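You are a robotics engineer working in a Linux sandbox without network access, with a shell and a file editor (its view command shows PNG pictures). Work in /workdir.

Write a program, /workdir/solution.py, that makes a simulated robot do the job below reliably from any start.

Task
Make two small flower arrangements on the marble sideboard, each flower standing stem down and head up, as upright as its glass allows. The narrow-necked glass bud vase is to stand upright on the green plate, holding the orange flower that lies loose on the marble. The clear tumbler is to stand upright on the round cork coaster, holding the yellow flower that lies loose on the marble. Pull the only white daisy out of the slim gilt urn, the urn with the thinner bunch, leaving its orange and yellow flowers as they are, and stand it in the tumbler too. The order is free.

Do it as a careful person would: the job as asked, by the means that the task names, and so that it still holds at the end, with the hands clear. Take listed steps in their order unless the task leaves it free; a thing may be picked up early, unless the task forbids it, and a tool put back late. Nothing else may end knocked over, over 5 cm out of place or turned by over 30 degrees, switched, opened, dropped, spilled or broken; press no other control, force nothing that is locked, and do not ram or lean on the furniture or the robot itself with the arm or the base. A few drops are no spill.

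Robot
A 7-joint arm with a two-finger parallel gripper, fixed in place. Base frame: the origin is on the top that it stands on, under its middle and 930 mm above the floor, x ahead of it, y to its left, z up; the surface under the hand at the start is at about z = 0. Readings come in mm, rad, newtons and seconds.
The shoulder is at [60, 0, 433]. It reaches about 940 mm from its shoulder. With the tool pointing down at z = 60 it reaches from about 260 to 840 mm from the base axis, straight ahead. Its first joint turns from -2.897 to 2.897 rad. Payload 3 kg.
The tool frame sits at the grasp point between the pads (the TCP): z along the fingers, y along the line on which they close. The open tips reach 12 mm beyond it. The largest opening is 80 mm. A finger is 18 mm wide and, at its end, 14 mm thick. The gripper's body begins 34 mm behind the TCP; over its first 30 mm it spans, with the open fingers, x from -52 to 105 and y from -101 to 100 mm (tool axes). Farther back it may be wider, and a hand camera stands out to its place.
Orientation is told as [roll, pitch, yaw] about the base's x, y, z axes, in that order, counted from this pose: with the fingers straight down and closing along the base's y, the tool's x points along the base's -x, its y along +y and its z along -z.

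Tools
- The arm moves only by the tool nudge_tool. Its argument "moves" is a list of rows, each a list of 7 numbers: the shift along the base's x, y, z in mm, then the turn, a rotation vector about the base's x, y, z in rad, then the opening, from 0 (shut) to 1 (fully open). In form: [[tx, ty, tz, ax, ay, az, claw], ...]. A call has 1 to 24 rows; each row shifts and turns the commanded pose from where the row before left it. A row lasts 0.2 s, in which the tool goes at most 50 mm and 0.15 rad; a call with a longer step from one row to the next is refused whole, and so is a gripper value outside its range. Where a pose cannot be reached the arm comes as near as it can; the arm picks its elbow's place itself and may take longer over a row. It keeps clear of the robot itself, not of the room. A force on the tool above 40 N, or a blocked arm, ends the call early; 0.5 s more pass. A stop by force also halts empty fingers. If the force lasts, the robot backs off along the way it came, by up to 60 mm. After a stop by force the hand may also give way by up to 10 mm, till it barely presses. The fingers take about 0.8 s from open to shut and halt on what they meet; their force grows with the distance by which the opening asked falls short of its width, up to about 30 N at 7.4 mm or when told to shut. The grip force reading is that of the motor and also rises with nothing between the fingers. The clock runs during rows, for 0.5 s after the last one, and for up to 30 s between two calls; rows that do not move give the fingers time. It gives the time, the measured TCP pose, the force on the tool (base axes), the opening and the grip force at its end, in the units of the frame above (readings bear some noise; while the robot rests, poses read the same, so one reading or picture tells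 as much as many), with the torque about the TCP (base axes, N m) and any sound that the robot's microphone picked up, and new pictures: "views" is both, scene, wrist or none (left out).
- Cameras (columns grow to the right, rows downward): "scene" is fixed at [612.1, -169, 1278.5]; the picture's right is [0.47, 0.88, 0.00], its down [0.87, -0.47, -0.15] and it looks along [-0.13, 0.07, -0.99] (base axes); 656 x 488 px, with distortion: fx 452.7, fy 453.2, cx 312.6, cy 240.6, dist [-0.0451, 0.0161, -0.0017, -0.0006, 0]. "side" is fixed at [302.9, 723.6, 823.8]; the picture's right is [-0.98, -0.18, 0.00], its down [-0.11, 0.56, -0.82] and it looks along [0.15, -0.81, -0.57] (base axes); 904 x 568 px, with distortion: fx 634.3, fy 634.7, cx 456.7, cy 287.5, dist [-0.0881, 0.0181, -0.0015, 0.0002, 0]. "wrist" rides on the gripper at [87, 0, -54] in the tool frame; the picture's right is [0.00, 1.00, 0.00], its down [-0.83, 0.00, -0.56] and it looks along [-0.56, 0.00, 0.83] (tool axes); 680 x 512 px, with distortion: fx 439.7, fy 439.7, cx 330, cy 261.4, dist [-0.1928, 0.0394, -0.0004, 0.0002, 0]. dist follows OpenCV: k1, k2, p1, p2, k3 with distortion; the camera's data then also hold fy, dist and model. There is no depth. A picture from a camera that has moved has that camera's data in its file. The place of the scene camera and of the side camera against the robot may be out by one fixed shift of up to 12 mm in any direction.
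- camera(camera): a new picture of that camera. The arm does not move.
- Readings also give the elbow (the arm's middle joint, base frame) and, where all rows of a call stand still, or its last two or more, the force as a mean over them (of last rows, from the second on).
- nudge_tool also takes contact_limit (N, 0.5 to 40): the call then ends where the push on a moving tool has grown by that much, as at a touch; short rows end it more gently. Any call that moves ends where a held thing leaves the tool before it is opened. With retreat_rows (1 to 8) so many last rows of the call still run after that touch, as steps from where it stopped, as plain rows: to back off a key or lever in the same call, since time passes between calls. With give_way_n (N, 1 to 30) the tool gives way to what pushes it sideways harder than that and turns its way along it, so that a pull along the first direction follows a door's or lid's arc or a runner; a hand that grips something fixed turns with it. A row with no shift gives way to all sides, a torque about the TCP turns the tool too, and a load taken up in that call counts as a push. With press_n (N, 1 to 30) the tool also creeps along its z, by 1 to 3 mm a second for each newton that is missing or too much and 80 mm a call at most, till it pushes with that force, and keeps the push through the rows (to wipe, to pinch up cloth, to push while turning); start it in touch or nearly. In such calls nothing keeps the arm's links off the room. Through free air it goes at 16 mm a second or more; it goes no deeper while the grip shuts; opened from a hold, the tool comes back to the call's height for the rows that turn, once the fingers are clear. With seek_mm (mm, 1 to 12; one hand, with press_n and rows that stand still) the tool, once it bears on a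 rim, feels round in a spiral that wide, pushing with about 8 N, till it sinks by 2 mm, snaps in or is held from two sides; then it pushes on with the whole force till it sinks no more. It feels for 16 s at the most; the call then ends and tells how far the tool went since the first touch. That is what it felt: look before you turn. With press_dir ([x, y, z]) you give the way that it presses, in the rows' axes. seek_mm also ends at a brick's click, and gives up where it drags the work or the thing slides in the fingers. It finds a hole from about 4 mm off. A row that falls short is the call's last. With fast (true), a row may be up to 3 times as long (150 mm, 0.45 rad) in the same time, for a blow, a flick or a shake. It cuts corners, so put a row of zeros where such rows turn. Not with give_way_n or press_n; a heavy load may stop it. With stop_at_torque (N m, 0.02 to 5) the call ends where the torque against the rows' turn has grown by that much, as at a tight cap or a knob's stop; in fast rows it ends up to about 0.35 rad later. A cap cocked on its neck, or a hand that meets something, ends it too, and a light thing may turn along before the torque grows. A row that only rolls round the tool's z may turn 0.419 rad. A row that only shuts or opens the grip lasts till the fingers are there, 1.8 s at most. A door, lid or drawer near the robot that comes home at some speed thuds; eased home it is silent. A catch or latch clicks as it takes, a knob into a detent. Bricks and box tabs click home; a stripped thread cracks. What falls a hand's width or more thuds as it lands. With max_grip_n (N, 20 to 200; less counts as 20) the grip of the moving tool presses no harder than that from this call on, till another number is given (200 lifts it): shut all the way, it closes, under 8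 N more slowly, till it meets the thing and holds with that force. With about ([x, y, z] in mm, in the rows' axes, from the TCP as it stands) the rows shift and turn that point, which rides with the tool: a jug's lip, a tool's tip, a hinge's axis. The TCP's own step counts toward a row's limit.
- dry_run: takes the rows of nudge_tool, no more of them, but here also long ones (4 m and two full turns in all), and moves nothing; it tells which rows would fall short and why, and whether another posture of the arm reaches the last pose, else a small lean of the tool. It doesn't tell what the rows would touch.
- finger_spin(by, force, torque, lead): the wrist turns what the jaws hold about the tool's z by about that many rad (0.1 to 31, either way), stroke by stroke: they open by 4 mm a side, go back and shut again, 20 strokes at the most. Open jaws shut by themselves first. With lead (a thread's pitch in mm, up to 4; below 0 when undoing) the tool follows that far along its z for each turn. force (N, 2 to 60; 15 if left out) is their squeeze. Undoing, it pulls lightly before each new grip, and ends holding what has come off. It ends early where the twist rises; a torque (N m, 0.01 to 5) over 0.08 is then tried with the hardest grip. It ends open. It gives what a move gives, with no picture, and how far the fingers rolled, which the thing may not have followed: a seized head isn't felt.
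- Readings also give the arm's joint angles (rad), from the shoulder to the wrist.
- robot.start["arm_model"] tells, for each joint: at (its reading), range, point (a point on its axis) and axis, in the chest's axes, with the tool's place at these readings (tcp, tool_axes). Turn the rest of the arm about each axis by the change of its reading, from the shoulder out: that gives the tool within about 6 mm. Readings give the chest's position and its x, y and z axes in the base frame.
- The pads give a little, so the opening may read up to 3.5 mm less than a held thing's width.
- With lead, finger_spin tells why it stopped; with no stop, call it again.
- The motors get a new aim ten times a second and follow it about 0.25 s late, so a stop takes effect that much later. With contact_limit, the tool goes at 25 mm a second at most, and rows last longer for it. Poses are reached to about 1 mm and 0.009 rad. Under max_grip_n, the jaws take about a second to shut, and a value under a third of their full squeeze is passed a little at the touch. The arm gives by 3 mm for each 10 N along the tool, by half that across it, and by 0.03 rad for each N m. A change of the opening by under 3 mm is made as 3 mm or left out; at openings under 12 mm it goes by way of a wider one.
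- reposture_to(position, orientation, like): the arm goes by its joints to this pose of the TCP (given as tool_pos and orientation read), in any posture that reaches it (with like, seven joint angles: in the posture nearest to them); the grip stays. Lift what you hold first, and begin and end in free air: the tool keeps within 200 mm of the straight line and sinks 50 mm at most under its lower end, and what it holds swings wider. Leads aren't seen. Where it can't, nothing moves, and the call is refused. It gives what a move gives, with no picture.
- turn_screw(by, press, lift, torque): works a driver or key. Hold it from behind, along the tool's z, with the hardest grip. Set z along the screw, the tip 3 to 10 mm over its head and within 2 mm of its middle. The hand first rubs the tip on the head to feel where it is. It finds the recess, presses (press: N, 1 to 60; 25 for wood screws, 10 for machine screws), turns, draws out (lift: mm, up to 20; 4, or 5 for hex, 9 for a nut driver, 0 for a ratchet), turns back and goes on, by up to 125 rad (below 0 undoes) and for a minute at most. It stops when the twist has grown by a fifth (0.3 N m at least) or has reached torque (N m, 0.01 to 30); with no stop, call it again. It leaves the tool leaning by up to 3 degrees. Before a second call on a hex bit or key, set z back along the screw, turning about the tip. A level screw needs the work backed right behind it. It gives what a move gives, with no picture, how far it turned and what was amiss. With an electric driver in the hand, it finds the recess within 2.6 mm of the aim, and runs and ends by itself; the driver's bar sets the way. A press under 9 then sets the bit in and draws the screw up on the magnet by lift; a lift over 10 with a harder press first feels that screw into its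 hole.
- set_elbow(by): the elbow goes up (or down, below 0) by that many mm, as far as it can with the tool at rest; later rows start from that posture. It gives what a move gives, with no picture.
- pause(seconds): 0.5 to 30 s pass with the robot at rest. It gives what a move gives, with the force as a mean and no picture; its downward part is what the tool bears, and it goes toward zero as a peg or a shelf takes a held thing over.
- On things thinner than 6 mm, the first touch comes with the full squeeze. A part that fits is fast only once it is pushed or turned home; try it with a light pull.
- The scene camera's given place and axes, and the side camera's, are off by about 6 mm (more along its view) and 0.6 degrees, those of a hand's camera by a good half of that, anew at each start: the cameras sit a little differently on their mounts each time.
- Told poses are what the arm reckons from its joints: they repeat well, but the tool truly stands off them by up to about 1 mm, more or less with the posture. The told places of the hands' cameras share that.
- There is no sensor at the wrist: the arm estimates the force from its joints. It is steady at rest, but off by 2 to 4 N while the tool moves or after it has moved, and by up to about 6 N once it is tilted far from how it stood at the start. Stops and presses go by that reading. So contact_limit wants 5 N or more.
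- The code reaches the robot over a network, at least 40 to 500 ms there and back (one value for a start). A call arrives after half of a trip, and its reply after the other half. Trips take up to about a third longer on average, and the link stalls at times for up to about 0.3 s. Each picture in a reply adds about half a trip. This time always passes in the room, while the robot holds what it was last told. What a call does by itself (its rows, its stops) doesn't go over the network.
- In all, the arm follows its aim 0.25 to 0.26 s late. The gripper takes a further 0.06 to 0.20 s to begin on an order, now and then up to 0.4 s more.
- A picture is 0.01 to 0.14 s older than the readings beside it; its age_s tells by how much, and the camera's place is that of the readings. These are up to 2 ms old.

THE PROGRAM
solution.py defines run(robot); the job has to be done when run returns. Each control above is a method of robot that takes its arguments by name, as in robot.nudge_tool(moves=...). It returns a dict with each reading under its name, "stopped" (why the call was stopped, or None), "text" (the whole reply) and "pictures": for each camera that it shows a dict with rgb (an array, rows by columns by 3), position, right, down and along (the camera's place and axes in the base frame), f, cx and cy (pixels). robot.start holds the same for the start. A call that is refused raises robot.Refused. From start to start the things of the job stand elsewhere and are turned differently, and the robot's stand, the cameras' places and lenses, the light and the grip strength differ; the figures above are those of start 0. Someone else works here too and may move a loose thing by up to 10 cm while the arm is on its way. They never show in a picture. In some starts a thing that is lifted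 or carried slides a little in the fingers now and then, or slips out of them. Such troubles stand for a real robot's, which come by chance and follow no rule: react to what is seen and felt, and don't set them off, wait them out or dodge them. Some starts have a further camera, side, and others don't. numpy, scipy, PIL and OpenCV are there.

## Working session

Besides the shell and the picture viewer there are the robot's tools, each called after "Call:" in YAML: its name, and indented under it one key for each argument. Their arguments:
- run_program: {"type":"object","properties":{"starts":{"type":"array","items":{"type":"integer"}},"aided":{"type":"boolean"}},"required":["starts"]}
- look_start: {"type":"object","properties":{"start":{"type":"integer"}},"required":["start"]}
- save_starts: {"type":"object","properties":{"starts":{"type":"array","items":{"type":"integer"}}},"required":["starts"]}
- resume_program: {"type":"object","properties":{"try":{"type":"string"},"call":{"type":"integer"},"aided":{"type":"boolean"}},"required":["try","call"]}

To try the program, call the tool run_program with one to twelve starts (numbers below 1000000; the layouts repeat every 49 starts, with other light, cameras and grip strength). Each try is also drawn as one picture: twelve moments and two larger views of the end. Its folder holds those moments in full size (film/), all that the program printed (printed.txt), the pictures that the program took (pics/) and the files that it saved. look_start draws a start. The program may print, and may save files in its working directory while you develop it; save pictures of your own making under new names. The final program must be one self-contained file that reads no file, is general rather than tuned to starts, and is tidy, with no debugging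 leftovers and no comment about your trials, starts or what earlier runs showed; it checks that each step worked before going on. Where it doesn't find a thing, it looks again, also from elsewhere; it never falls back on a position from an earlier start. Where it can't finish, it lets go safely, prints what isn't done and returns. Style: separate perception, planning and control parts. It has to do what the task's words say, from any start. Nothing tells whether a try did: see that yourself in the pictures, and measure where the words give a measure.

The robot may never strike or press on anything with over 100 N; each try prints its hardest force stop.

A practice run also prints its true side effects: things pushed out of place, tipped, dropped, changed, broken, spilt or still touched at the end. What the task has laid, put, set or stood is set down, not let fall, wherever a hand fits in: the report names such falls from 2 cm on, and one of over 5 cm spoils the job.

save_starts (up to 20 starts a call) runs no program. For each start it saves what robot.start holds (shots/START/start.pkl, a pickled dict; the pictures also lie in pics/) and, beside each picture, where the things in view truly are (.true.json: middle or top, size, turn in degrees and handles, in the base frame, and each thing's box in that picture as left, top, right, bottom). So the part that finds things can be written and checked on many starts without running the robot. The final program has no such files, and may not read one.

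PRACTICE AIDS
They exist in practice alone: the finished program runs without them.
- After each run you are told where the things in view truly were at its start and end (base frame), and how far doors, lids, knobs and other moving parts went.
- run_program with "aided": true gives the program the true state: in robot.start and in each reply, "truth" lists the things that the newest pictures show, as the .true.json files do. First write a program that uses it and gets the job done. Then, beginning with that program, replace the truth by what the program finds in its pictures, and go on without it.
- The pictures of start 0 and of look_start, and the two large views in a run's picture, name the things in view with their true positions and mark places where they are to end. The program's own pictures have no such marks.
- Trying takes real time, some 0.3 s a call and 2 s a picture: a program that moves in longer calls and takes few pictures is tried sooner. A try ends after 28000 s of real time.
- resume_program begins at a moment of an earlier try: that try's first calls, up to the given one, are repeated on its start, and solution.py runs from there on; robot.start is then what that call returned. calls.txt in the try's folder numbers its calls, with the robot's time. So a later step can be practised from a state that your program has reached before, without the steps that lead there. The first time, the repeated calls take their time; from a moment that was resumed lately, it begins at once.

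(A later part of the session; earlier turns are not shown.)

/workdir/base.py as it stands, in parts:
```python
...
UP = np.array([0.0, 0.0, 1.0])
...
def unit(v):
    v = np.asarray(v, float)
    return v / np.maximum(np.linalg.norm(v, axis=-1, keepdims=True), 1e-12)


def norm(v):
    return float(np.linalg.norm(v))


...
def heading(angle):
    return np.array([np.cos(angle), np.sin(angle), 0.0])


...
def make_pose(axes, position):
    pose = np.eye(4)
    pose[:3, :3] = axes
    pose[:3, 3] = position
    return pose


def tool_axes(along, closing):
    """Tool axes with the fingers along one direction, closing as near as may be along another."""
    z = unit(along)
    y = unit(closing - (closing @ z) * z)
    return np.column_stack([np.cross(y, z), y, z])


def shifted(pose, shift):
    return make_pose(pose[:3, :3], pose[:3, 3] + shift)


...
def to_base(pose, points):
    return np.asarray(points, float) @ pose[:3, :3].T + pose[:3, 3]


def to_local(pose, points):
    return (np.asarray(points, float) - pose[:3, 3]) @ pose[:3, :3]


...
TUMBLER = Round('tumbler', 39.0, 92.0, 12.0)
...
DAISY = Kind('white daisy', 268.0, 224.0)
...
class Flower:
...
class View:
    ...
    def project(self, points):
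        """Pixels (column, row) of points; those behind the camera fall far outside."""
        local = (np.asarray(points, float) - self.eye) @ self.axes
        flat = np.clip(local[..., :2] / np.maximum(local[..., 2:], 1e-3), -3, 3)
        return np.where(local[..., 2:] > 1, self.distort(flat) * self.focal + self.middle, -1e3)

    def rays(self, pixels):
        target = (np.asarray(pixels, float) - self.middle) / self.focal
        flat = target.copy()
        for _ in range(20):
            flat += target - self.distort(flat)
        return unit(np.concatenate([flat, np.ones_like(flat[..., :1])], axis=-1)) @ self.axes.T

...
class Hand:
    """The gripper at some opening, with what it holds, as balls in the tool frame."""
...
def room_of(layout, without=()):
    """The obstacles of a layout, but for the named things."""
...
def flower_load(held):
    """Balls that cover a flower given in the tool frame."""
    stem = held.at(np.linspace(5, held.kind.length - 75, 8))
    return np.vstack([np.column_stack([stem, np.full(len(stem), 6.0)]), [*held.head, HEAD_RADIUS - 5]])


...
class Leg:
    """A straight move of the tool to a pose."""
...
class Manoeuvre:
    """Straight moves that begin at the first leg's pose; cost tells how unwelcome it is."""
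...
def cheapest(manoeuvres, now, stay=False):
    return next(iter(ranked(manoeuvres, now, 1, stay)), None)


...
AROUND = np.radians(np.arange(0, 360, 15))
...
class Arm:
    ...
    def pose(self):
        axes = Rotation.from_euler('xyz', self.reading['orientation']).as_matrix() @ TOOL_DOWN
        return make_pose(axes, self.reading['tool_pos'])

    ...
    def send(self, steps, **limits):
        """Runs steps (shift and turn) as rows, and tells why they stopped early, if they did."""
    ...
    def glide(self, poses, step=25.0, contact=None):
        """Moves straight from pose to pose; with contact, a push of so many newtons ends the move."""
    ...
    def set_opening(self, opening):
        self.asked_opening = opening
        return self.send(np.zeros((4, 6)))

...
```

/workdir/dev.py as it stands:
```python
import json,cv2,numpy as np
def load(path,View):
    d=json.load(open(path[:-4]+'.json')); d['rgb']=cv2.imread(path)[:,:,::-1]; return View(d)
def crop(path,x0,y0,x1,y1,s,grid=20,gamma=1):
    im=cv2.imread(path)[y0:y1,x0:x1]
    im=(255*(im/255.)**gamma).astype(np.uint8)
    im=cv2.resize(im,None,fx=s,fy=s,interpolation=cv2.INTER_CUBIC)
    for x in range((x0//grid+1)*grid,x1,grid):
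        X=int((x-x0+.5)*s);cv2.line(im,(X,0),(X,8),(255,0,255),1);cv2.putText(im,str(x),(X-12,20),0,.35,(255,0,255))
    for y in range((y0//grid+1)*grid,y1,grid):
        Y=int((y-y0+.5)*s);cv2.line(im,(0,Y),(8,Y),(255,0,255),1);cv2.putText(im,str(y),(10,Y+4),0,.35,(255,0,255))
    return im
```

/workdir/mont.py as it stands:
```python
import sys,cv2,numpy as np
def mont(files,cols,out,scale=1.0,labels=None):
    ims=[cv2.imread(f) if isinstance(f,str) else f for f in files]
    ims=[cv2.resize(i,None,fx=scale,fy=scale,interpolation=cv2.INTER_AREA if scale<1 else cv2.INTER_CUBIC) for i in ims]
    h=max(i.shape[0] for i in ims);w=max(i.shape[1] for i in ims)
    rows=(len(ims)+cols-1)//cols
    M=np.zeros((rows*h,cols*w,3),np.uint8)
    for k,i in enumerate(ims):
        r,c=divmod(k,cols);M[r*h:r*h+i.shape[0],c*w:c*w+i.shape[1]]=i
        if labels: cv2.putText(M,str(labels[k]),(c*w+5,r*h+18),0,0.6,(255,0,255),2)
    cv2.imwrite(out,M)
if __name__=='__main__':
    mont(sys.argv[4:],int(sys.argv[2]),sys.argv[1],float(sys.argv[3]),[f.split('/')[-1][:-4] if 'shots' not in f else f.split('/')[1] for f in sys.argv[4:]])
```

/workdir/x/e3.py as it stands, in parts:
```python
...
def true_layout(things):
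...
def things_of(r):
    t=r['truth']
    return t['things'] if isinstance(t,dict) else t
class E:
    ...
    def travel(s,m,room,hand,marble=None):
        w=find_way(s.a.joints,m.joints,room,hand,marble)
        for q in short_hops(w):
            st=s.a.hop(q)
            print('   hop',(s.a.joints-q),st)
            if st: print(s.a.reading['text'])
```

Call:
resume_program:
  try: "006_start0"
  call: 46
  aided: true

```text
start 0: the program crashed; ended at 105 s after 26 calls; force stops 0; side effects: urn right flower is still touched; picture: runs/012_start0/film.png
truly, at the start (base frame, mm): spare silk marigold middle [480.0, 34.0, 13.0], turned 180.0 degrees; bud vase top [465.0, -167.0, 12.0], turned -162.0 degrees; bud vase middle [465.0, -167.0, 75.0], turned -162.0 degrees; side plate top [643.0, 84.0, 6.0], turned -171.0 degrees; tumbler middle [896.0, -172.0, 46.0], turned -65.0 degrees; coaster top [660.0, -156.0, 6.0], turned -75.0 degrees; silk daisy middle [238.0, -185.0, 319.0], turned -180.0 degrees; tumbler top [896.0, -172.0, 12.0], turned -65.0 degrees; spare silk marigold middle [360.0, 34.0, 13.0], turned 180.0 degrees; silk marigold middle [277.0, -307.0, 288.0], turned 180.0 degrees; silk marigold middle [331.0, -282.0, 285.0], turned 180.0 degrees; silk marigold middle [353.0, -243.0, 282.0], turned -180.0 degrees; silk marigold middle [218.0, -284.0, 283.0], turned -180.0 degrees; silk marigold middle [343.0, -176.0, 288.0], turned 180.0 degrees; silk marigold middle [192.0, -252.0, 281.0], turned 180.0 degrees; silk marigold middle [320.0, -301.0, 250.0], turned 180.0 degrees
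truly, at the end (base frame, mm): spare silk marigold middle [480.0, 34.0, 13.0], turned 180.0 degrees; bud vase top [642.0, 85.0, 18.0], turned -162.0 degrees; bud vase middle [642.0, 85.0, 81.0], turned -162.0 degrees; side plate top [643.0, 84.0, 6.0], turned -171.0 degrees; tumbler middle [656.0, -162.0, 52.0], turned -70.0 degrees; coaster top [660.0, -156.0, 6.0], turned -75.0 degrees; silk daisy middle [388.0, 127.0, 613.0], turned -7.0 degrees; tumbler top [656.0, -162.0, 18.0], turned -70.0 degrees; spare silk marigold middle [360.0, 34.0, 13.0], turned 180.0 degrees; silk marigold middle [323.0, -142.0, 289.0], turned -180.0 degrees; silk marigold middle [343.0, -176.0, 288.0], turned 180.0 degrees
truly, parts that move: drawer key turns from 0 (shut) to 90 (open) degrees: -0 at the start, -0 to -0 on the way, -0 at the end; silver drawer slides from 0 (shut) to 400 (open) mm: 0 at the start, 0 to 0 on the way, 0 at the end; silver drawer ring turns from 0 (shut) to 120 (open) degrees: 0 at the start, 0 to 0 on the way, 0 at the end
  silk marigold [343.0, -176.0, 288.0] tilt 1 yaw 180.0 [183.0, 394.0]
      silk marigold [223.0, -134.0, 252.0] tilt 1 yaw 179.0 [183.0, 322.0]
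[[-0.44884337356010107, 0.5343802394578543, -0.7162243961833146, 241.7], [0.3037868699052213, 0.8450063927179357, 0.44008832515645063, -190.6], [0.8403886979751545, -0.020048838938650282, -0.5416132202714741, 404.9], [0.0, 0.0, 0.0, 1.0]]
[out] t 89.7 pos [ 240.2 -188.9  474.8] open 2.2 grip 30.0 F [-1.8, 0.0, -1.7] M [0.19, 0.12, -0.35] stop None
      silk daisy [236.0, -184.0, 392.0] tilt 2 yaw -176.0 [256.0, 527.0]
[up] t 94.4 pos [ 239.7 -188.7  634.9] open 2.2 grip 30.1 F [-2.7, -2.4, 0.4] M [0.21, 0.02, -0.62] stop None
      silk daisy [236.0, -184.0, 551.0] tilt 2 yaw -176.0 [416.0, 687.0]
   hop [ 0.02 -0.   -0.02  0.   -0.   -0.    0.  ] None
   hop [ 0.08  0.   -0.09 -0.    0.    0.   -0.  ] None
   hop [ 0.02 -0.   -0.02 -0.    0.    0.   -0.  ] None
[show] t 102.0 pos [454.1 418.4 600.3] open 2.2 grip 29.9 F [-1.7, -0.3, 1.2] M [0.03, -0.16, -0.28] stop None
      silk daisy [372.0, 411.0, 585.0] tilt 85 yaw 96.0 [543.0, 626.0]
[[0.8481848687149216, 0.1453744066444593, -0.5093610805468183, 454.1], [0.3988869197908299, -0.8080014790091581, 0.433615999634235, 418.4], [-0.34852783777316104, -0.5709640022031024, -0.7433225776776734, 600.3], [0.0, 0.0, 0.0, 1.0]]
   hop [ 0.08  0.04 -0.05 -0.   -0.03  0.01  0.03] None
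Traceback (most recent call last):
  File "solution.py", line 984, in run
    e.travel(m,room,Hand(5,flower_load(h))); e.tell('show',[n],('side',)); print(a.pose.tolist())
    ~~~~~~~~^^^^^^^^^^^^^^^^^^^^^^^^^^^^^^^
  File "solution.py", line 954, in travel
    st=s.a.hop(q)
  File "solution.py", line 916, in hop
    self.reading = self.robot.reposture_to(position=pose[:3, 3].tolist(), orientation=angles.tolist(),
                   ~~~~~~~~~~~~~~~~~~~~~~~^^^^^^^^^^^^^^^^^^^^^^^^^^^^^^^^^^^^^^^^^^^^^^^^^^^^^^^^^^^^
Refused: it found no way there; nothing moved
```

```bash
cd /workdir; d=$(ls -d runs/* | tail -1); echo $d; grep -v hop $d/printed.txt | grep -v marigold| cut -c1-400; python3 mont.py v/a.png 3 0.7 $d/pics/*wrist.png $(ls $d/pics/*side.png | sed -n '3p;6,8p')
```

```text
runs/012_start0
[pre] t 80.1 pos [ 270.5 -208.1  416.9] open 30.2 grip 0.2 F [-1.9, 1.5, 1.7] M [0.03, -0.1, -0.23] stop None
      silk daisy [238.0, -185.0, 319.0] tilt 1 yaw -180.0 [184.0, 454.0]
[at] t 83.1 pos [ 241.3 -190.4  405. ] open 30.2 grip 0.0 F [-1.4, 0.8, 1.4] M [0.02, 0.0, -0.23] stop None
      silk daisy [238.0, -185.0, 319.0] tilt 1 yaw -180.0 [184.0, 454.0]
[shut] t 85.6 pos [ 241.7 -190.6  404.9] open 3.8 grip 30.0 F [0.8, -0.9, 0.8] M [0.02, 0.1, -0.3] stop None
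      silk daisy [237.0, -186.0, 320.0] tilt 2 yaw -173.0 [185.0, 456.0]
[[-0.44884337356010107, 0.5343802394578543, -0.7162243961833146, 241.7], [0.3037868699052213, 0.8450063927179357, 0.44008832515645063, -190.6], [0.8403886979751545, -0.020048838938650282, -0.5416132202714741, 404.9], [0.0, 0.0, 0.0, 1.0]]
[out] t 89.7 pos [ 240.2 -188.9  474.8] open 2.2 grip 30.0 F [-1.8, 0.0, -1.7] M [0.19, 0.12, -0.35] stop None
      silk daisy [236.0, -184.0, 392.0] tilt 2 yaw -176.0 [256.0, 527.0]
[up] t 94.4 pos [ 239.7 -188.7  634.9] open 2.2 grip 30.1 F [-2.7, -2.4, 0.4] M [0.21, 0.02, -0.62] stop None
      silk daisy [236.0, -184.0, 551.0] tilt 2 yaw -176.0 [416.0, 687.0]
[show] t 102.0 pos [454.1 418.4 600.3] open 2.2 grip 29.9 F [-1.7, -0.3, 1.2] M [0.03, -0.16, -0.28] stop None
      silk daisy [372.0, 411.0, 585.0] tilt 85 yaw 96.0 [543.0, 626.0]
[[0.8481848687149216, 0.1453744066444593, -0.5093610805468183, 454.1], [0.3988869197908299, -0.8080014790091581, 0.433615999634235, 418.4], [-0.34852783777316104, -0.5709640022031024, -0.7433225776776734, 600.3], [0.0, 0.0, 0.0, 1.0]]
Traceback (most recent call last):
  File "solution.py", line 984, in run
    e.travel(m,room,Hand(5,flower_load(h))); e.tell('show',[n],('side',)); print(a.pose.tolist())
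    ~~~~~~~~^^^^^^^^^^^^^^^^^^^^^^^^^^^^^^^
  File "solution.py", line 954, in travel
    self.reading = self.robot.reposture_to(position=pose[:3, 3].tolist(), orientation=angles.tolist(),
                   ~~~~~~~~~~~~~~~~~~~~~~~^^^^^^^^^^^^^^^^^^^^^^^^^^^^^^^^^^^^^^^^^^^^^^^^^^^^^^^^^^^^
Refused: it found no way there; nothing moved
```

View /workdir/v/a.png

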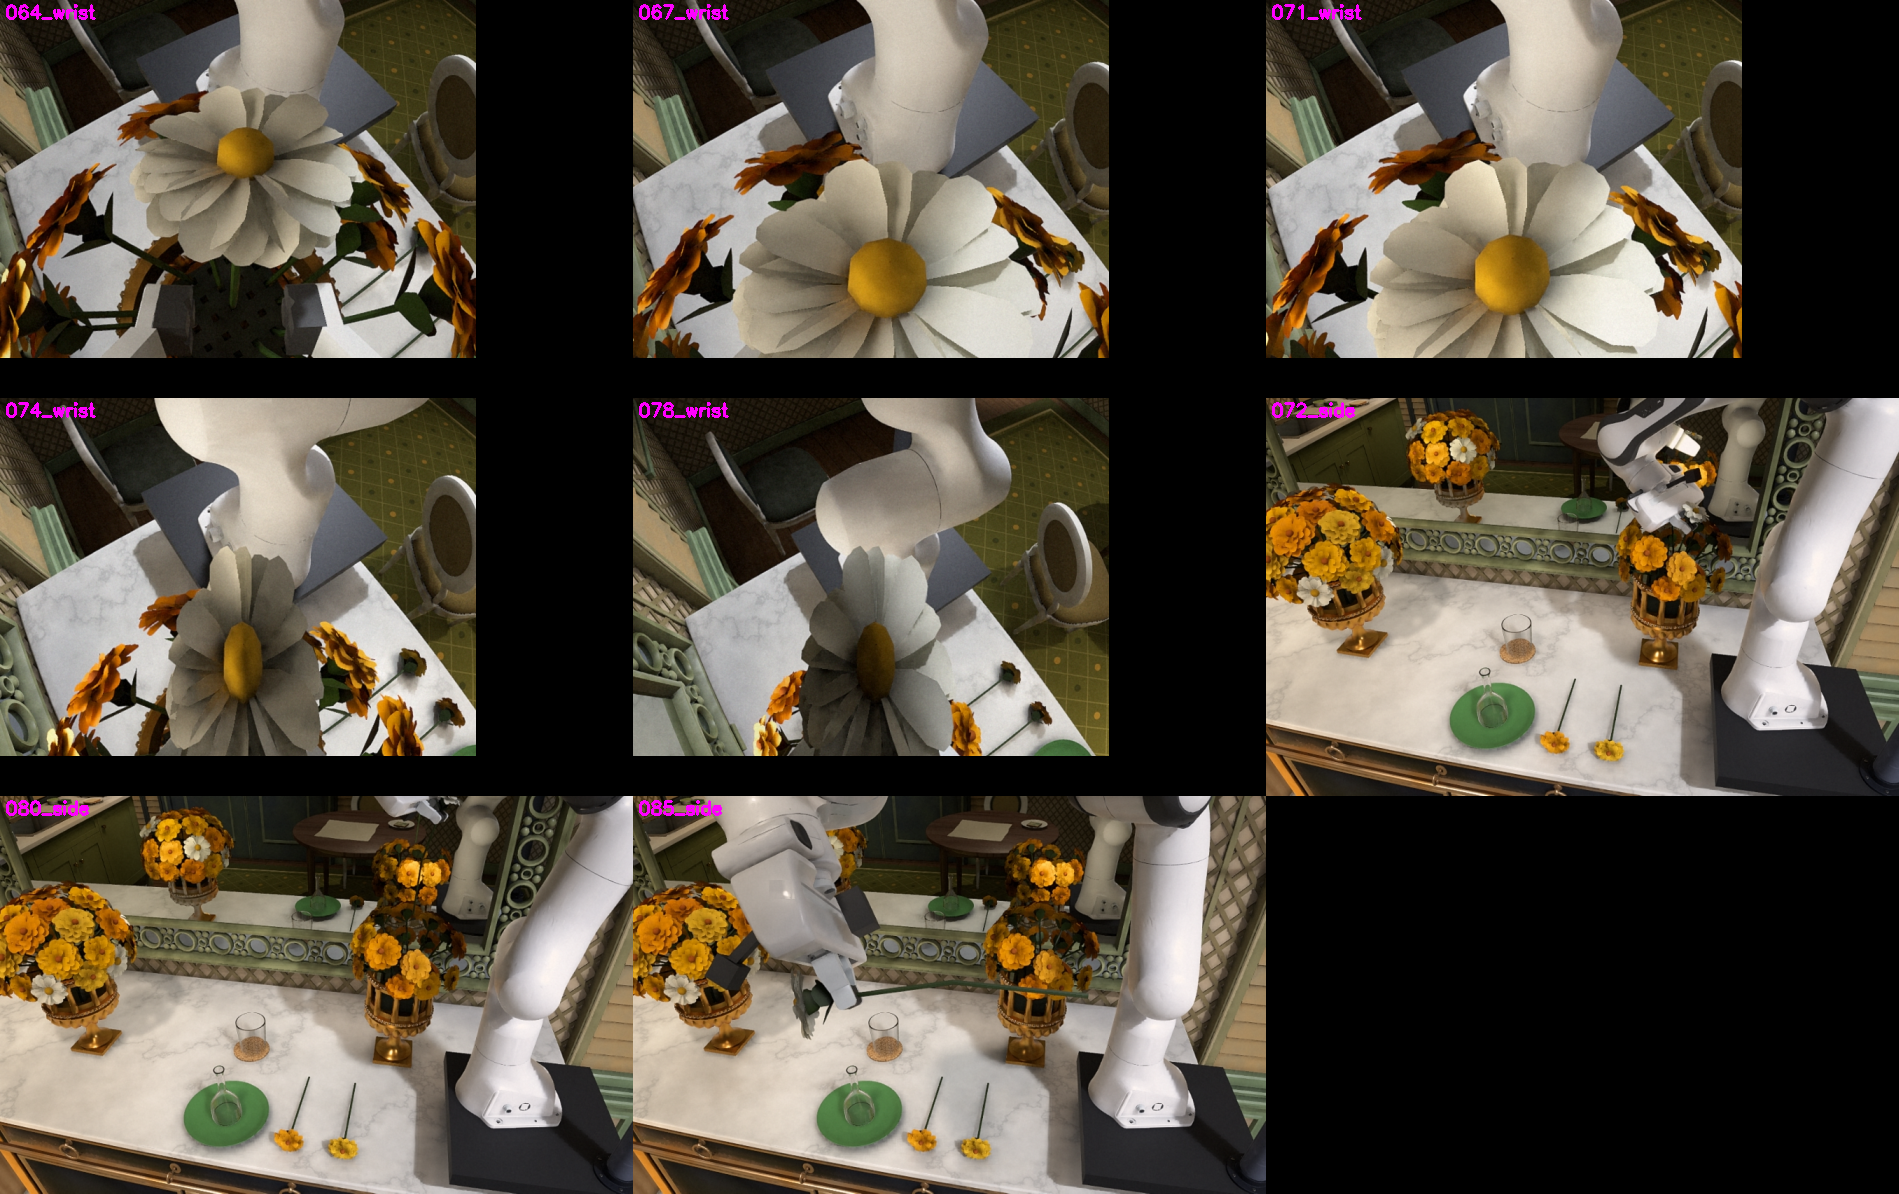

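```bash
cd /workdir; python3 - <<'EOF'
from dev import crop
from mont import mont
mont([crop('runs/012_start0/pics/085_side.png',190,190,710,380,3,gamma=.6),crop('runs/006_start0/pics/073_side.png',260,340,620,520,3.1,gamma=.8)],1,'v/a.png')
EOF
tail -5 runs/012_start0/calls.txt
```

```text
67 96.8 s reposture_to
68 99.3 s reposture_to
69 102.0 s reposture_to
70 102.1 s camera
71 104.7 s reposture_to
```

View /workdir/v/a.png

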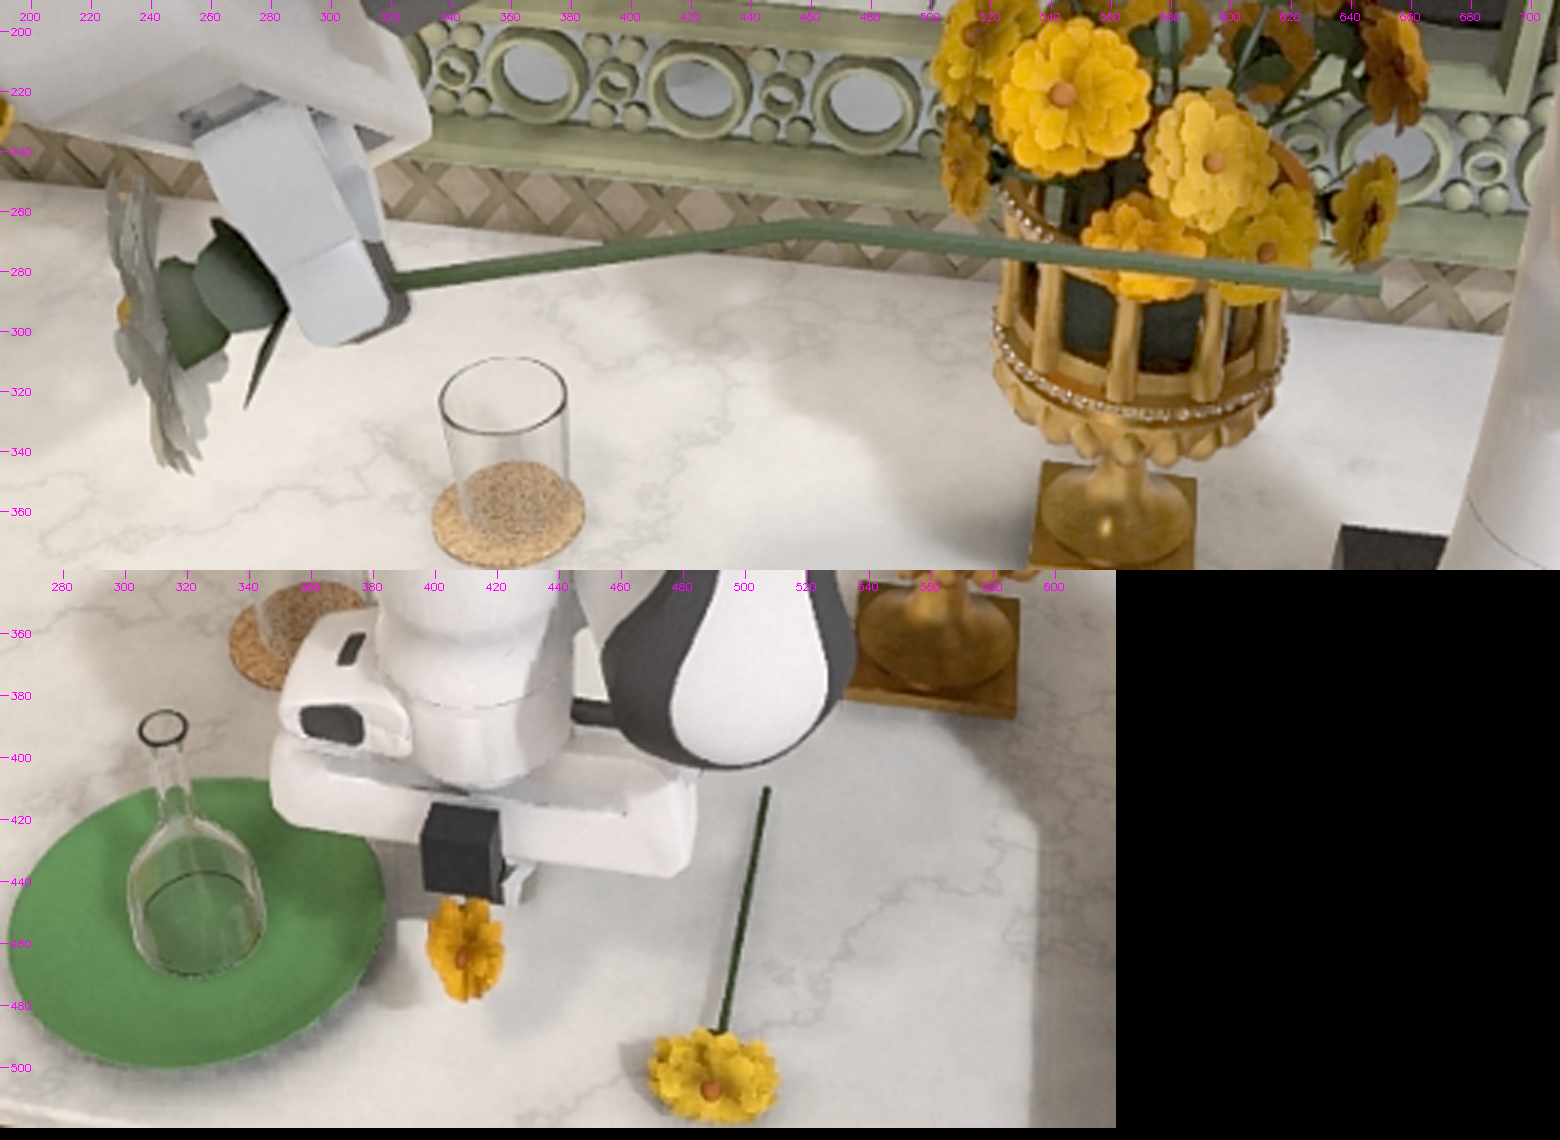

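```bash
cd /workdir; cat > t.py <<'EOF'
from base import *
from dev import load,crop
np.set_printoptions(precision=1,suppress=True,linewidth=200)
f='runs/012_start0/pics/085_side.png'; v=load(f,View)
P=np.array([[0.8481848687149216, 0.1453744066444593, -0.5093610805468183, 454.1], [0.3988869197908299, -0.8080014790091581, 0.433615999634235, 418.4], [-0.34852783777316104, -0.5709640022031024, -0.7433225776776734, 600.3], [0.0, 0.0, 0.0, 1.0]])
print('eye in tool',to_local(P,v.eye))
im=crop(f,240,220,360,320,10,10,gamma=.7)
for y in (1,-1,-15,15):
  for x in (9,-9):
    for z in (12,-6):
        p=v.project(to_base(P,[x,y,z])); cv2.circle(im,(int((p[0]-240+.5)*10),int((p[1]-220+.5)*10)),4,(0,0,255) if y<0 else (255,0,0),-1 if abs(y)>5 else 1)
cv2.imwrite('v/a.png',im)
def onplane(px):
    r=P[:3,:3].T@v.rays(np.array(px,float)); e=to_local(P,v.eye); return e-r*e[1]/r[1]
for px in ((650,285),(460,266),(325,283),(285,288),(231,293)): print(px,onplane(px))
EOF
python3 t.py
```

```text
eye in tool [ -84.4 -396.2   43.2]
(650, 285) [-193.2    0.    91.8]
(460, 266) [-89.8   0.   30.7]
(325, 283) [-8.5  0.   4.7]
(285, 288) [15.9  0.  -3.2]
(231, 293) [ 48.8   0.  -14.9]
```

View /workdir/v/a.png

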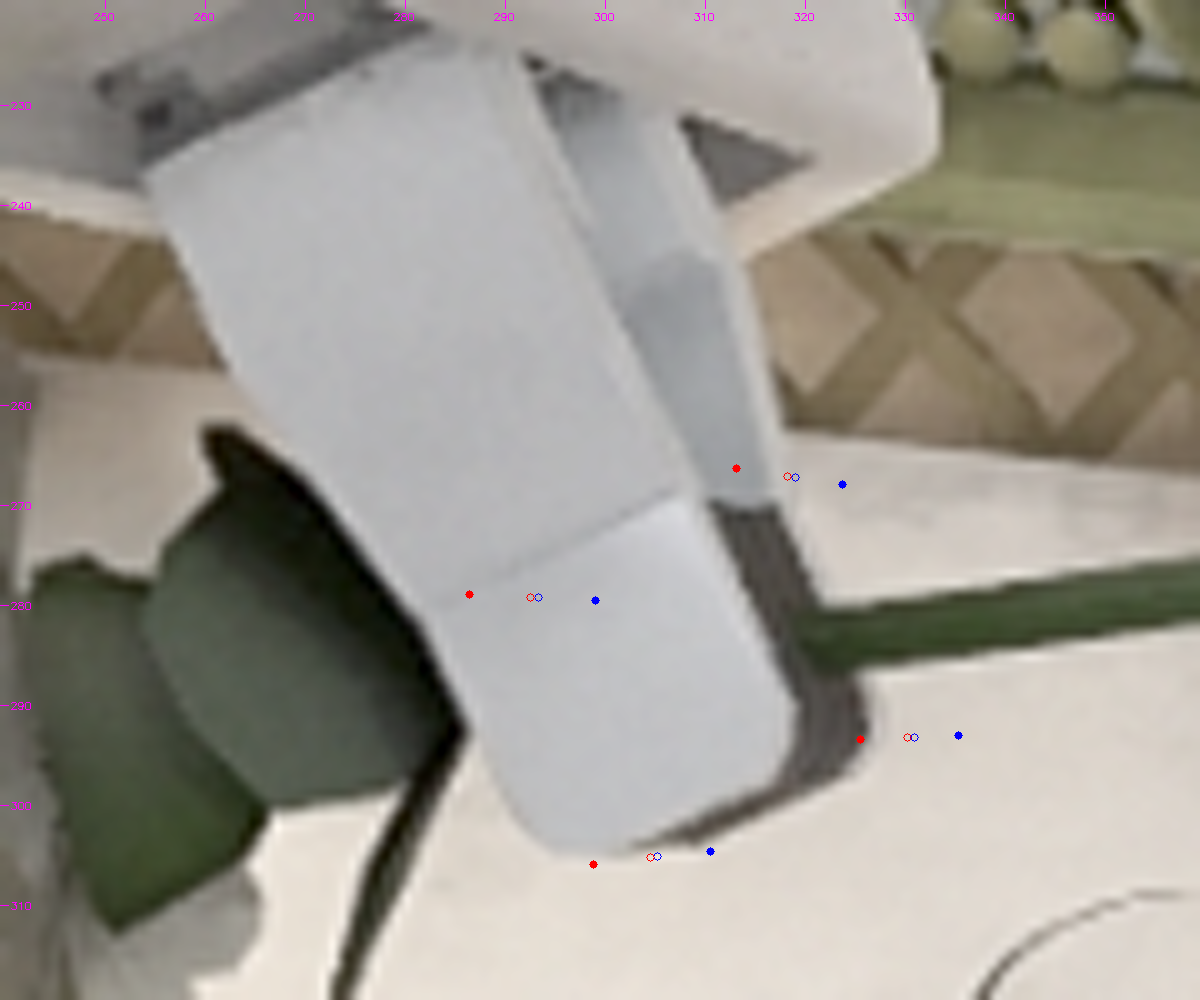

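```bash
cd /workdir; sed -n 62,67p runs/012_start0/calls.txt; cat > x/e6run.py <<'EOF'
def run(robot):
    e=E(robot); a=e.a; a.asked_opening=0; a.send(np.zeros((1,6)))
    L,F=true_layout([dict(name='silk daisy',centre=[238,-185,319],yaw=-180),dict(name='bud vase',centre=[642,85,81]),dict(name='tumbler',centre=[656,-162,52]),dict(name='side plate',top=[643,84,6]),dict(name='coaster',top=[660,-156,6])])
    n='silk daisy'; T=np.array([656.,-162,6]); room=room_of(L,[DAISY,TUMBLER])
    tip=np.array([-196.5,0,92.5]); h=Flower(DAISY,tip,unit(np.array([-93,0,31.3])-tip)); hand=Hand(5,flower_load(h))
    def stance(az,spin,tip_out,rim_out,tang=0,dz=0):
        side=heading(az+np.pi/2)*tang
        axis=unit(heading(az)*(rim_out-tip_out)+UP*78-side); t=T+UP*(12+dz)+heading(az)*tip_out+side
        axes=tool_axes(axis,heading(az+spin-np.pi/2)*SG)@tool_axes(h.axis,np.array([0,1.,0])).T
        return make_pose(axes,t-axes@h.tip)
    def where(az):
        p=robot.camera(camera='side')
        ts=[t for t in things_of(p) if t['name']==n and 'centre' in t]
        t=min(ts,key=lambda t:norm(np.array(t['centre'])-T)); g=[t for t in things_of(p) if t['name']=='tumbler' and 'centre' in t]
        d=np.array(t['centre'])-T
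        return t['tilt'],f"out {d@heading(az):.1f} side {d@heading(az+np.pi/2):.1f} z {d[2]} tilt {t['tilt']} yaw {t['yaw']} T {g[0]['centre'][:2] if g else None} {t['foot_top_z']}"
    SG=1; hz=np.radians(-20); first=True
    for spin,to,ro,tang in TRIALS:
        az=hz-spin
        g=stance(az,spin,to,ro,tang)
        assert g[:3,2]@heading(hz)>0
        if first:
            m=cheapest([Manoeuvre([Leg(shifted(g,UP*110-heading(az)*20),room,hand),Leg(g,room,Hand(5))])],a.joints)
            e.travel(m,room_of(L,[DAISY]),hand,L.marble); first=False
            a.glide([shifted(g,UP*12-heading(az)*20)],10)
        a.glide([shifted(g,UP*8-heading(az)*3)],10); a.glide([shifted(g,UP*8)],3); a.glide([shifted(g,-UP*8)],2,contact=5)
        print((spin,to,ro,tang),'dz',a.pose[2,3]-g[2,3],a.reading['ft_force'],'held',where(az)[1])
        a.set_opening(30); robot.pause(seconds=3); t,s=where(az); print('          free',s)
        if t>20: break
        a.set_opening(0)
    a.set_opening(40); a.glide([shifted(a.pose,-heading(hz)*60)],10); print(where(az))
EOF
(cat base.py x/e3.py x/e6run.py; echo "TRIALS=[(0,29.5,34.5,0),(0,29.5,33,0),(0,28,34.5,0),(0,26,34.5,0)]") > solution.py; python3 -c "import solution"
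```

```text
62 90.2 s camera
63 94.4 s nudge_tool
64 94.6 s camera
65 94.9 s camera
66 95.2 s camera
67 96.8 s reposture_to
```

Call:
resume_program:
  try: "012_start0"
  call: 64
  aided: true

```text
start 0: the program ran to its end; ended at 123 s after 17 calls; force stops 0; side effects: none; picture: runs/013_start0/film.png
truly, at the start (base frame, mm): spare silk marigold middle [480.0, 34.0, 13.0], turned 180.0 degrees; bud vase top [465.0, -167.0, 12.0], turned -162.0 degrees; bud vase middle [465.0, -167.0, 75.0], turned -162.0 degrees; side plate top [643.0, 84.0, 6.0], turned -171.0 degrees; tumbler middle [896.0, -172.0, 46.0], turned -65.0 degrees; coaster top [660.0, -156.0, 6.0], turned -75.0 degrees; silk daisy middle [238.0, -185.0, 319.0], turned -180.0 degrees; tumbler top [896.0, -172.0, 12.0], turned -65.0 degrees; spare silk marigold middle [360.0, 34.0, 13.0], turned 180.0 degrees; silk marigold middle [277.0, -307.0, 288.0], turned 180.0 degrees; silk marigold middle [331.0, -282.0, 285.0], turned 180.0 degrees; silk marigold middle [353.0, -243.0, 282.0], turned -180.0 degrees; silk marigold middle [218.0, -284.0, 283.0], turned -180.0 degrees; silk marigold middle [343.0, -176.0, 288.0], turned 180.0 degrees; silk marigold middle [192.0, -252.0, 281.0], turned 180.0 degrees; silk marigold middle [320.0, -301.0, 250.0], turned 180.0 degrees
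truly, at the end (base frame, mm): spare silk marigold middle [480.0, 34.0, 13.0], turned 180.0 degrees; bud vase top [642.0, 85.0, 18.0], turned -162.0 degrees; bud vase middle [642.0, 85.0, 81.0], turned -162.0 degrees; side plate top [643.0, 84.0, 6.0], turned -171.0 degrees; tumbler middle [656.0, -162.0, 52.0], turned -70.0 degrees; coaster top [660.0, -156.0, 6.0], turned -75.0 degrees; silk daisy middle [733.0, -188.0, 104.0], turned 30.0 degrees; tumbler top [656.0, -162.0, 18.0], turned -70.0 degrees; spare silk marigold middle [360.0, 34.0, 13.0], turned 180.0 degrees; coaster middle [660.0, -156.0, 3.0], turned -75.0 degrees; silk marigold middle [353.0, -211.0, 251.0], turned -180.0 degrees; silk marigold middle [350.0, -166.0, 251.0], turned 180.0 degrees; silk marigold middle [343.0, -176.0, 288.0], turned 180.0 degrees; silk marigold middle [353.0, -243.0, 282.0], turned -180.0 degrees; silk marigold middle [349.0, -269.0, 254.0], turned -180.0 degrees; silk daisy middle [1012.0, -95.0, 253.0], turned -180.0 degrees
truly, parts that move: silver drawer slides from 0 (shut) to 400 (open) mm: 0 at the start, 0 to 0 on the way, 0 at the end
   hop [ 0.06 -0.   -0.05 -0.   -0.    0.    0.01] None
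   hop [ 0. -0. -0.  0.  0.  0.  0.] None
   hop [-0.04 -0.05  0.06 -0.   -0.04 -0.04 -0.  ] None
   hop [-0.03 -0.07  0.05 -0.01 -0.02 -0.05 -0.04] None
   hop [-0.02 -0.06  0.03 -0.01  0.01 -0.04 -0.06] None
(0, 29.5, 34.5, 0) dz -0.07611598675100595 [-1.4, 1.1, 0.5] held out 68.1 side -2.9 z 143.0 tilt 4 yaw 16.0 T [656.0, -162.0] [13.0, 285.0]
          free out 81.2 side 1.9 z 98.0 tilt 43 yaw 30.0 T [656.0, -162.0] [-17.0, 226.0]
(43, 'out 81.2 side 1.9 z 98.0 tilt 43 yaw 30.0 T [656.0, -162.0] [-17.0, 226.0]')
```

```bash
cd /workdir; (cat base.py x/e3.py x/e6run.py; echo "TRIALS=[(np.pi,20,34.5,0),(np.pi,22,34.5,0),(np.pi,17,34.5,0),(np.pi,14,34.5,0)]") > solution.py; python3 -c "import solution"
```

```text
(no output)
```

Call:
resume_program:
  try: "012_start0"
  call: 64
  aided: true

```text
start 0: the program crashed; ended at 96 s after 1 calls; force stops 0; side effects: urn right flower is still touched; picture: runs/014_start0/film.png
truly, at the start (base frame, mm): spare silk marigold middle [480.0, 34.0, 13.0], turned 180.0 degrees; bud vase top [465.0, -167.0, 12.0], turned -162.0 degrees; bud vase middle [465.0, -167.0, 75.0], turned -162.0 degrees; side plate top [643.0, 84.0, 6.0], turned -171.0 degrees; tumbler middle [896.0, -172.0, 46.0], turned -65.0 degrees; coaster top [660.0, -156.0, 6.0], turned -75.0 degrees; silk daisy middle [238.0, -185.0, 319.0], turned -180.0 degrees; tumbler top [896.0, -172.0, 12.0], turned -65.0 degrees; spare silk marigold middle [360.0, 34.0, 13.0], turned 180.0 degrees; silk marigold middle [277.0, -307.0, 288.0], turned 180.0 degrees; silk marigold middle [331.0, -282.0, 285.0], turned 180.0 degrees; silk marigold middle [353.0, -243.0, 282.0], turned -180.0 degrees; silk marigold middle [218.0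, -284.0, 283.0], turned -180.0 degrees; silk marigold middle [343.0, -176.0, 288.0], turned 180.0 degrees; silk marigold middle [192.0, -252.0, 281.0], turned 180.0 degrees; silk marigold middle [320.0, -301.0, 250.0], turned 180.0 degrees
truly, at the end (base frame, mm): spare silk marigold middle [480.0, 34.0, 13.0], turned 180.0 degrees; bud vase top [642.0, 85.0, 18.0], turned -162.0 degrees; bud vase middle [642.0, 85.0, 81.0], turned -162.0 degrees; side plate top [643.0, 84.0, 6.0], turned -171.0 degrees; tumbler middle [656.0, -162.0, 52.0], turned -70.0 degrees; coaster top [660.0, -156.0, 6.0], turned -75.0 degrees; silk daisy middle [236.0, -184.0, 551.0], turned -176.0 degrees; tumbler top [656.0, -162.0, 18.0], turned -70.0 degrees; spare silk marigold middle [360.0, 34.0, 13.0], turned 180.0 degrees; silk marigold middle [195.0, -183.0, 287.0], turned -180.0 degrees; silk marigold middle [323.0, -142.0, 289.0], turned -180.0 degrees; silk marigold middle [343.0, -176.0, 288.0], turned 180.0 degrees; silk marigold middle [192.0, -252.0, 281.0], turned 180.0 degrees; silk marigold middle [250.0, -128.0, 278.0], turned 180.0 degrees; silk marigold middle [218.0, -284.0, 283.0], turned -180.0 degrees; silk marigold middle [277.0, -307.0, 288.0], turned 180.0 degrees
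Traceback (most recent call last):
  File "solution.py", line 980, in run
    e.travel(m,room_of(L,[DAISY]),hand,L.marble); first=False
    ~~~~~~~~^^^^^^^^^^^^^^^^^^^^^^^^^^^^^^^^^^^^
  File "solution.py", line 952, in travel
    w=find_way(s.a.joints,m.joints,room,hand,marble)
                          ^^^^^^^^
AttributeError: 'NoneType' object has no attribute 'joints'
```

```bash
cd /workdir; python3 - <<'EOF'
s=open('x/e6run.py').read()
s=s.replace("    SG=1; hz=np.radians(-20); first=True\n","""    SG=1; first=True
    spin,to,ro,tang=TRIALS[0]; opts=[]
    for hz in AROUND:
        g=stance(hz-spin,spin,to,ro,tang); opts.append(Manoeuvre([Leg(shifted(g,UP*110-heading(hz-spin)*20),room,hand),Leg(g,room,Hand(5))],note=hz))
    m=cheapest(opts,a.joints); hz=m.note; print('hz',hz)
""").replace("            m=cheapest([Manoeuvre([Leg(shifted(g,UP*110-heading(az)*20),room,hand),Leg(g,room,Hand(5))])],a.joints)\n","").replace("print('   hop'","#")
open('x/e6run.py','w').write(s)
s=open('x/e3.py').read().replace("print('   hop',(s.a.joints-q),st)","pass"); open('x/e3.py','w').write(s)
EOF
(cat base.py x/e3.py x/e6run.py; echo "TRIALS=[(np.pi,20,34.5,0),(np.pi,22,34.5,0),(np.pi,17,34.5,0),(np.pi,14,34.5,0)]") > solution.py; python3 -c "import solution"
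```

```text
(no output)
```

Call:
resume_program:
  try: "012_start0"
  call: 64
  aided: true

```text
start 0: the program ran to its end; ended at 157 s after 41 calls; force stops 0; side effects: urn right flower is still touched; picture: runs/015_start0/film.png
truly, at the start (base frame, mm): spare silk marigold middle [480.0, 34.0, 13.0], turned 180.0 degrees; bud vase top [465.0, -167.0, 12.0], turned -162.0 degrees; bud vase middle [465.0, -167.0, 75.0], turned -162.0 degrees; side plate top [643.0, 84.0, 6.0], turned -171.0 degrees; tumbler middle [896.0, -172.0, 46.0], turned -65.0 degrees; coaster top [660.0, -156.0, 6.0], turned -75.0 degrees; silk daisy middle [238.0, -185.0, 319.0], turned -180.0 degrees; tumbler top [896.0, -172.0, 12.0], turned -65.0 degrees; spare silk marigold middle [360.0, 34.0, 13.0], turned 180.0 degrees; silk marigold middle [277.0, -307.0, 288.0], turned 180.0 degrees; silk marigold middle [331.0, -282.0, 285.0], turned 180.0 degrees; silk marigold middle [353.0, -243.0, 282.0], turned -180.0 degrees; silk marigold middle [218.0, -284.0, 283.0], turned -180.0 degrees; silk marigold middle [343.0, -176.0, 288.0], turned 180.0 degrees; silk marigold middle [192.0, -252.0, 281.0], turned 180.0 degrees; silk marigold middle [320.0, -301.0, 250.0], turned 180.0 degrees
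truly, at the end (base frame, mm): spare silk marigold middle [480.0, 34.0, 13.0], turned 180.0 degrees; bud vase top [642.0, 85.0, 18.0], turned -162.0 degrees; bud vase middle [642.0, 85.0, 81.0], turned -162.0 degrees; side plate top [643.0, 84.0, 6.0], turned -171.0 degrees; tumbler middle [657.0, -162.0, 52.0], turned -70.0 degrees; coaster top [660.0, -156.0, 6.0], turned -75.0 degrees; silk daisy middle [677.0, -128.0, 149.0], turned -39.0 degrees; tumbler top [657.0, -162.0, 18.0], turned -70.0 degrees; spare silk marigold middle [360.0, 34.0, 13.0], turned 180.0 degrees; coaster middle [660.0, -156.0, 3.0], turned -75.0 degrees; side plate middle [643.0, 84.0, 10.0], turned -171.0 degrees; silk daisy middle [1012.0, -95.0, 253.0], turned -180.0 degrees; silk marigold middle [1008.0, -59.0, 275.0], turned -180.0 degrees; silk marigold middle [1019.0, -38.0, 251.0], turned -180.0 degrees; silk marigold middle [1015.0, -166.0, 254.0], turned 180.0 degrees; silk marigold middle [1022.0, -137.0, 292.0], turned 180.0 degrees
hz 4.4505895925855405
(3.141592653589793, 20, 34.5, 0) dz 0.1912826967227943 [-2.0, 0.2, 1.2] held out 14.7 side 2.9 z 149.0 tilt 11 yaw -69.0 T [657.0, -162.0] [16.0, 293.0]
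          free out 14.7 side 2.9 z 150.0 tilt 11 yaw -69.0 T [657.0, -162.0] [17.0, 294.0]
(3.141592653589793, 22, 34.5, 0) dz -0.42630695161759036 [-1.5, 0.1, 0.7] held out 13.1 side 1.4 z 149.0 tilt 9 yaw -68.0 T [657.0, -162.0] [17.0, 293.0]
          free out 12.6 side 3.4 z 149.0 tilt 9 yaw -69.0 T [657.0, -162.0] [17.0, 293.0]
(3.141592653589793, 17, 34.5, 0) dz -1.2430965988453977 [-0.7, -0.1, 0.4] held out 16.9 side 2.5 z 149.0 tilt 13 yaw -68.0 T [657.0, -162.0] [16.0, 293.0]
          free out 16.0 side 2.2 z 150.0 tilt 12 yaw -68.0 T [657.0, -162.0] [17.0, 294.0]
(3.141592653589793, 14, 34.5, 0) dz -2.205296605167746 [-2.4, 1.4, 0.6] held out 18.2 side 1.8 z 149.0 tilt 15 yaw -68.0 T [657.0, -162.0] [16.0, 293.0]
          free out 21.6 side 0.6 z 149.0 tilt 20 yaw -65.0 T [657.0, -162.0] [17.0, 293.0]
(41, 'out 38.3 side -11.5 z 143.0 tilt 41 yaw -39.0 T [657.0, -162.0] [26.0, 273.0]')
```

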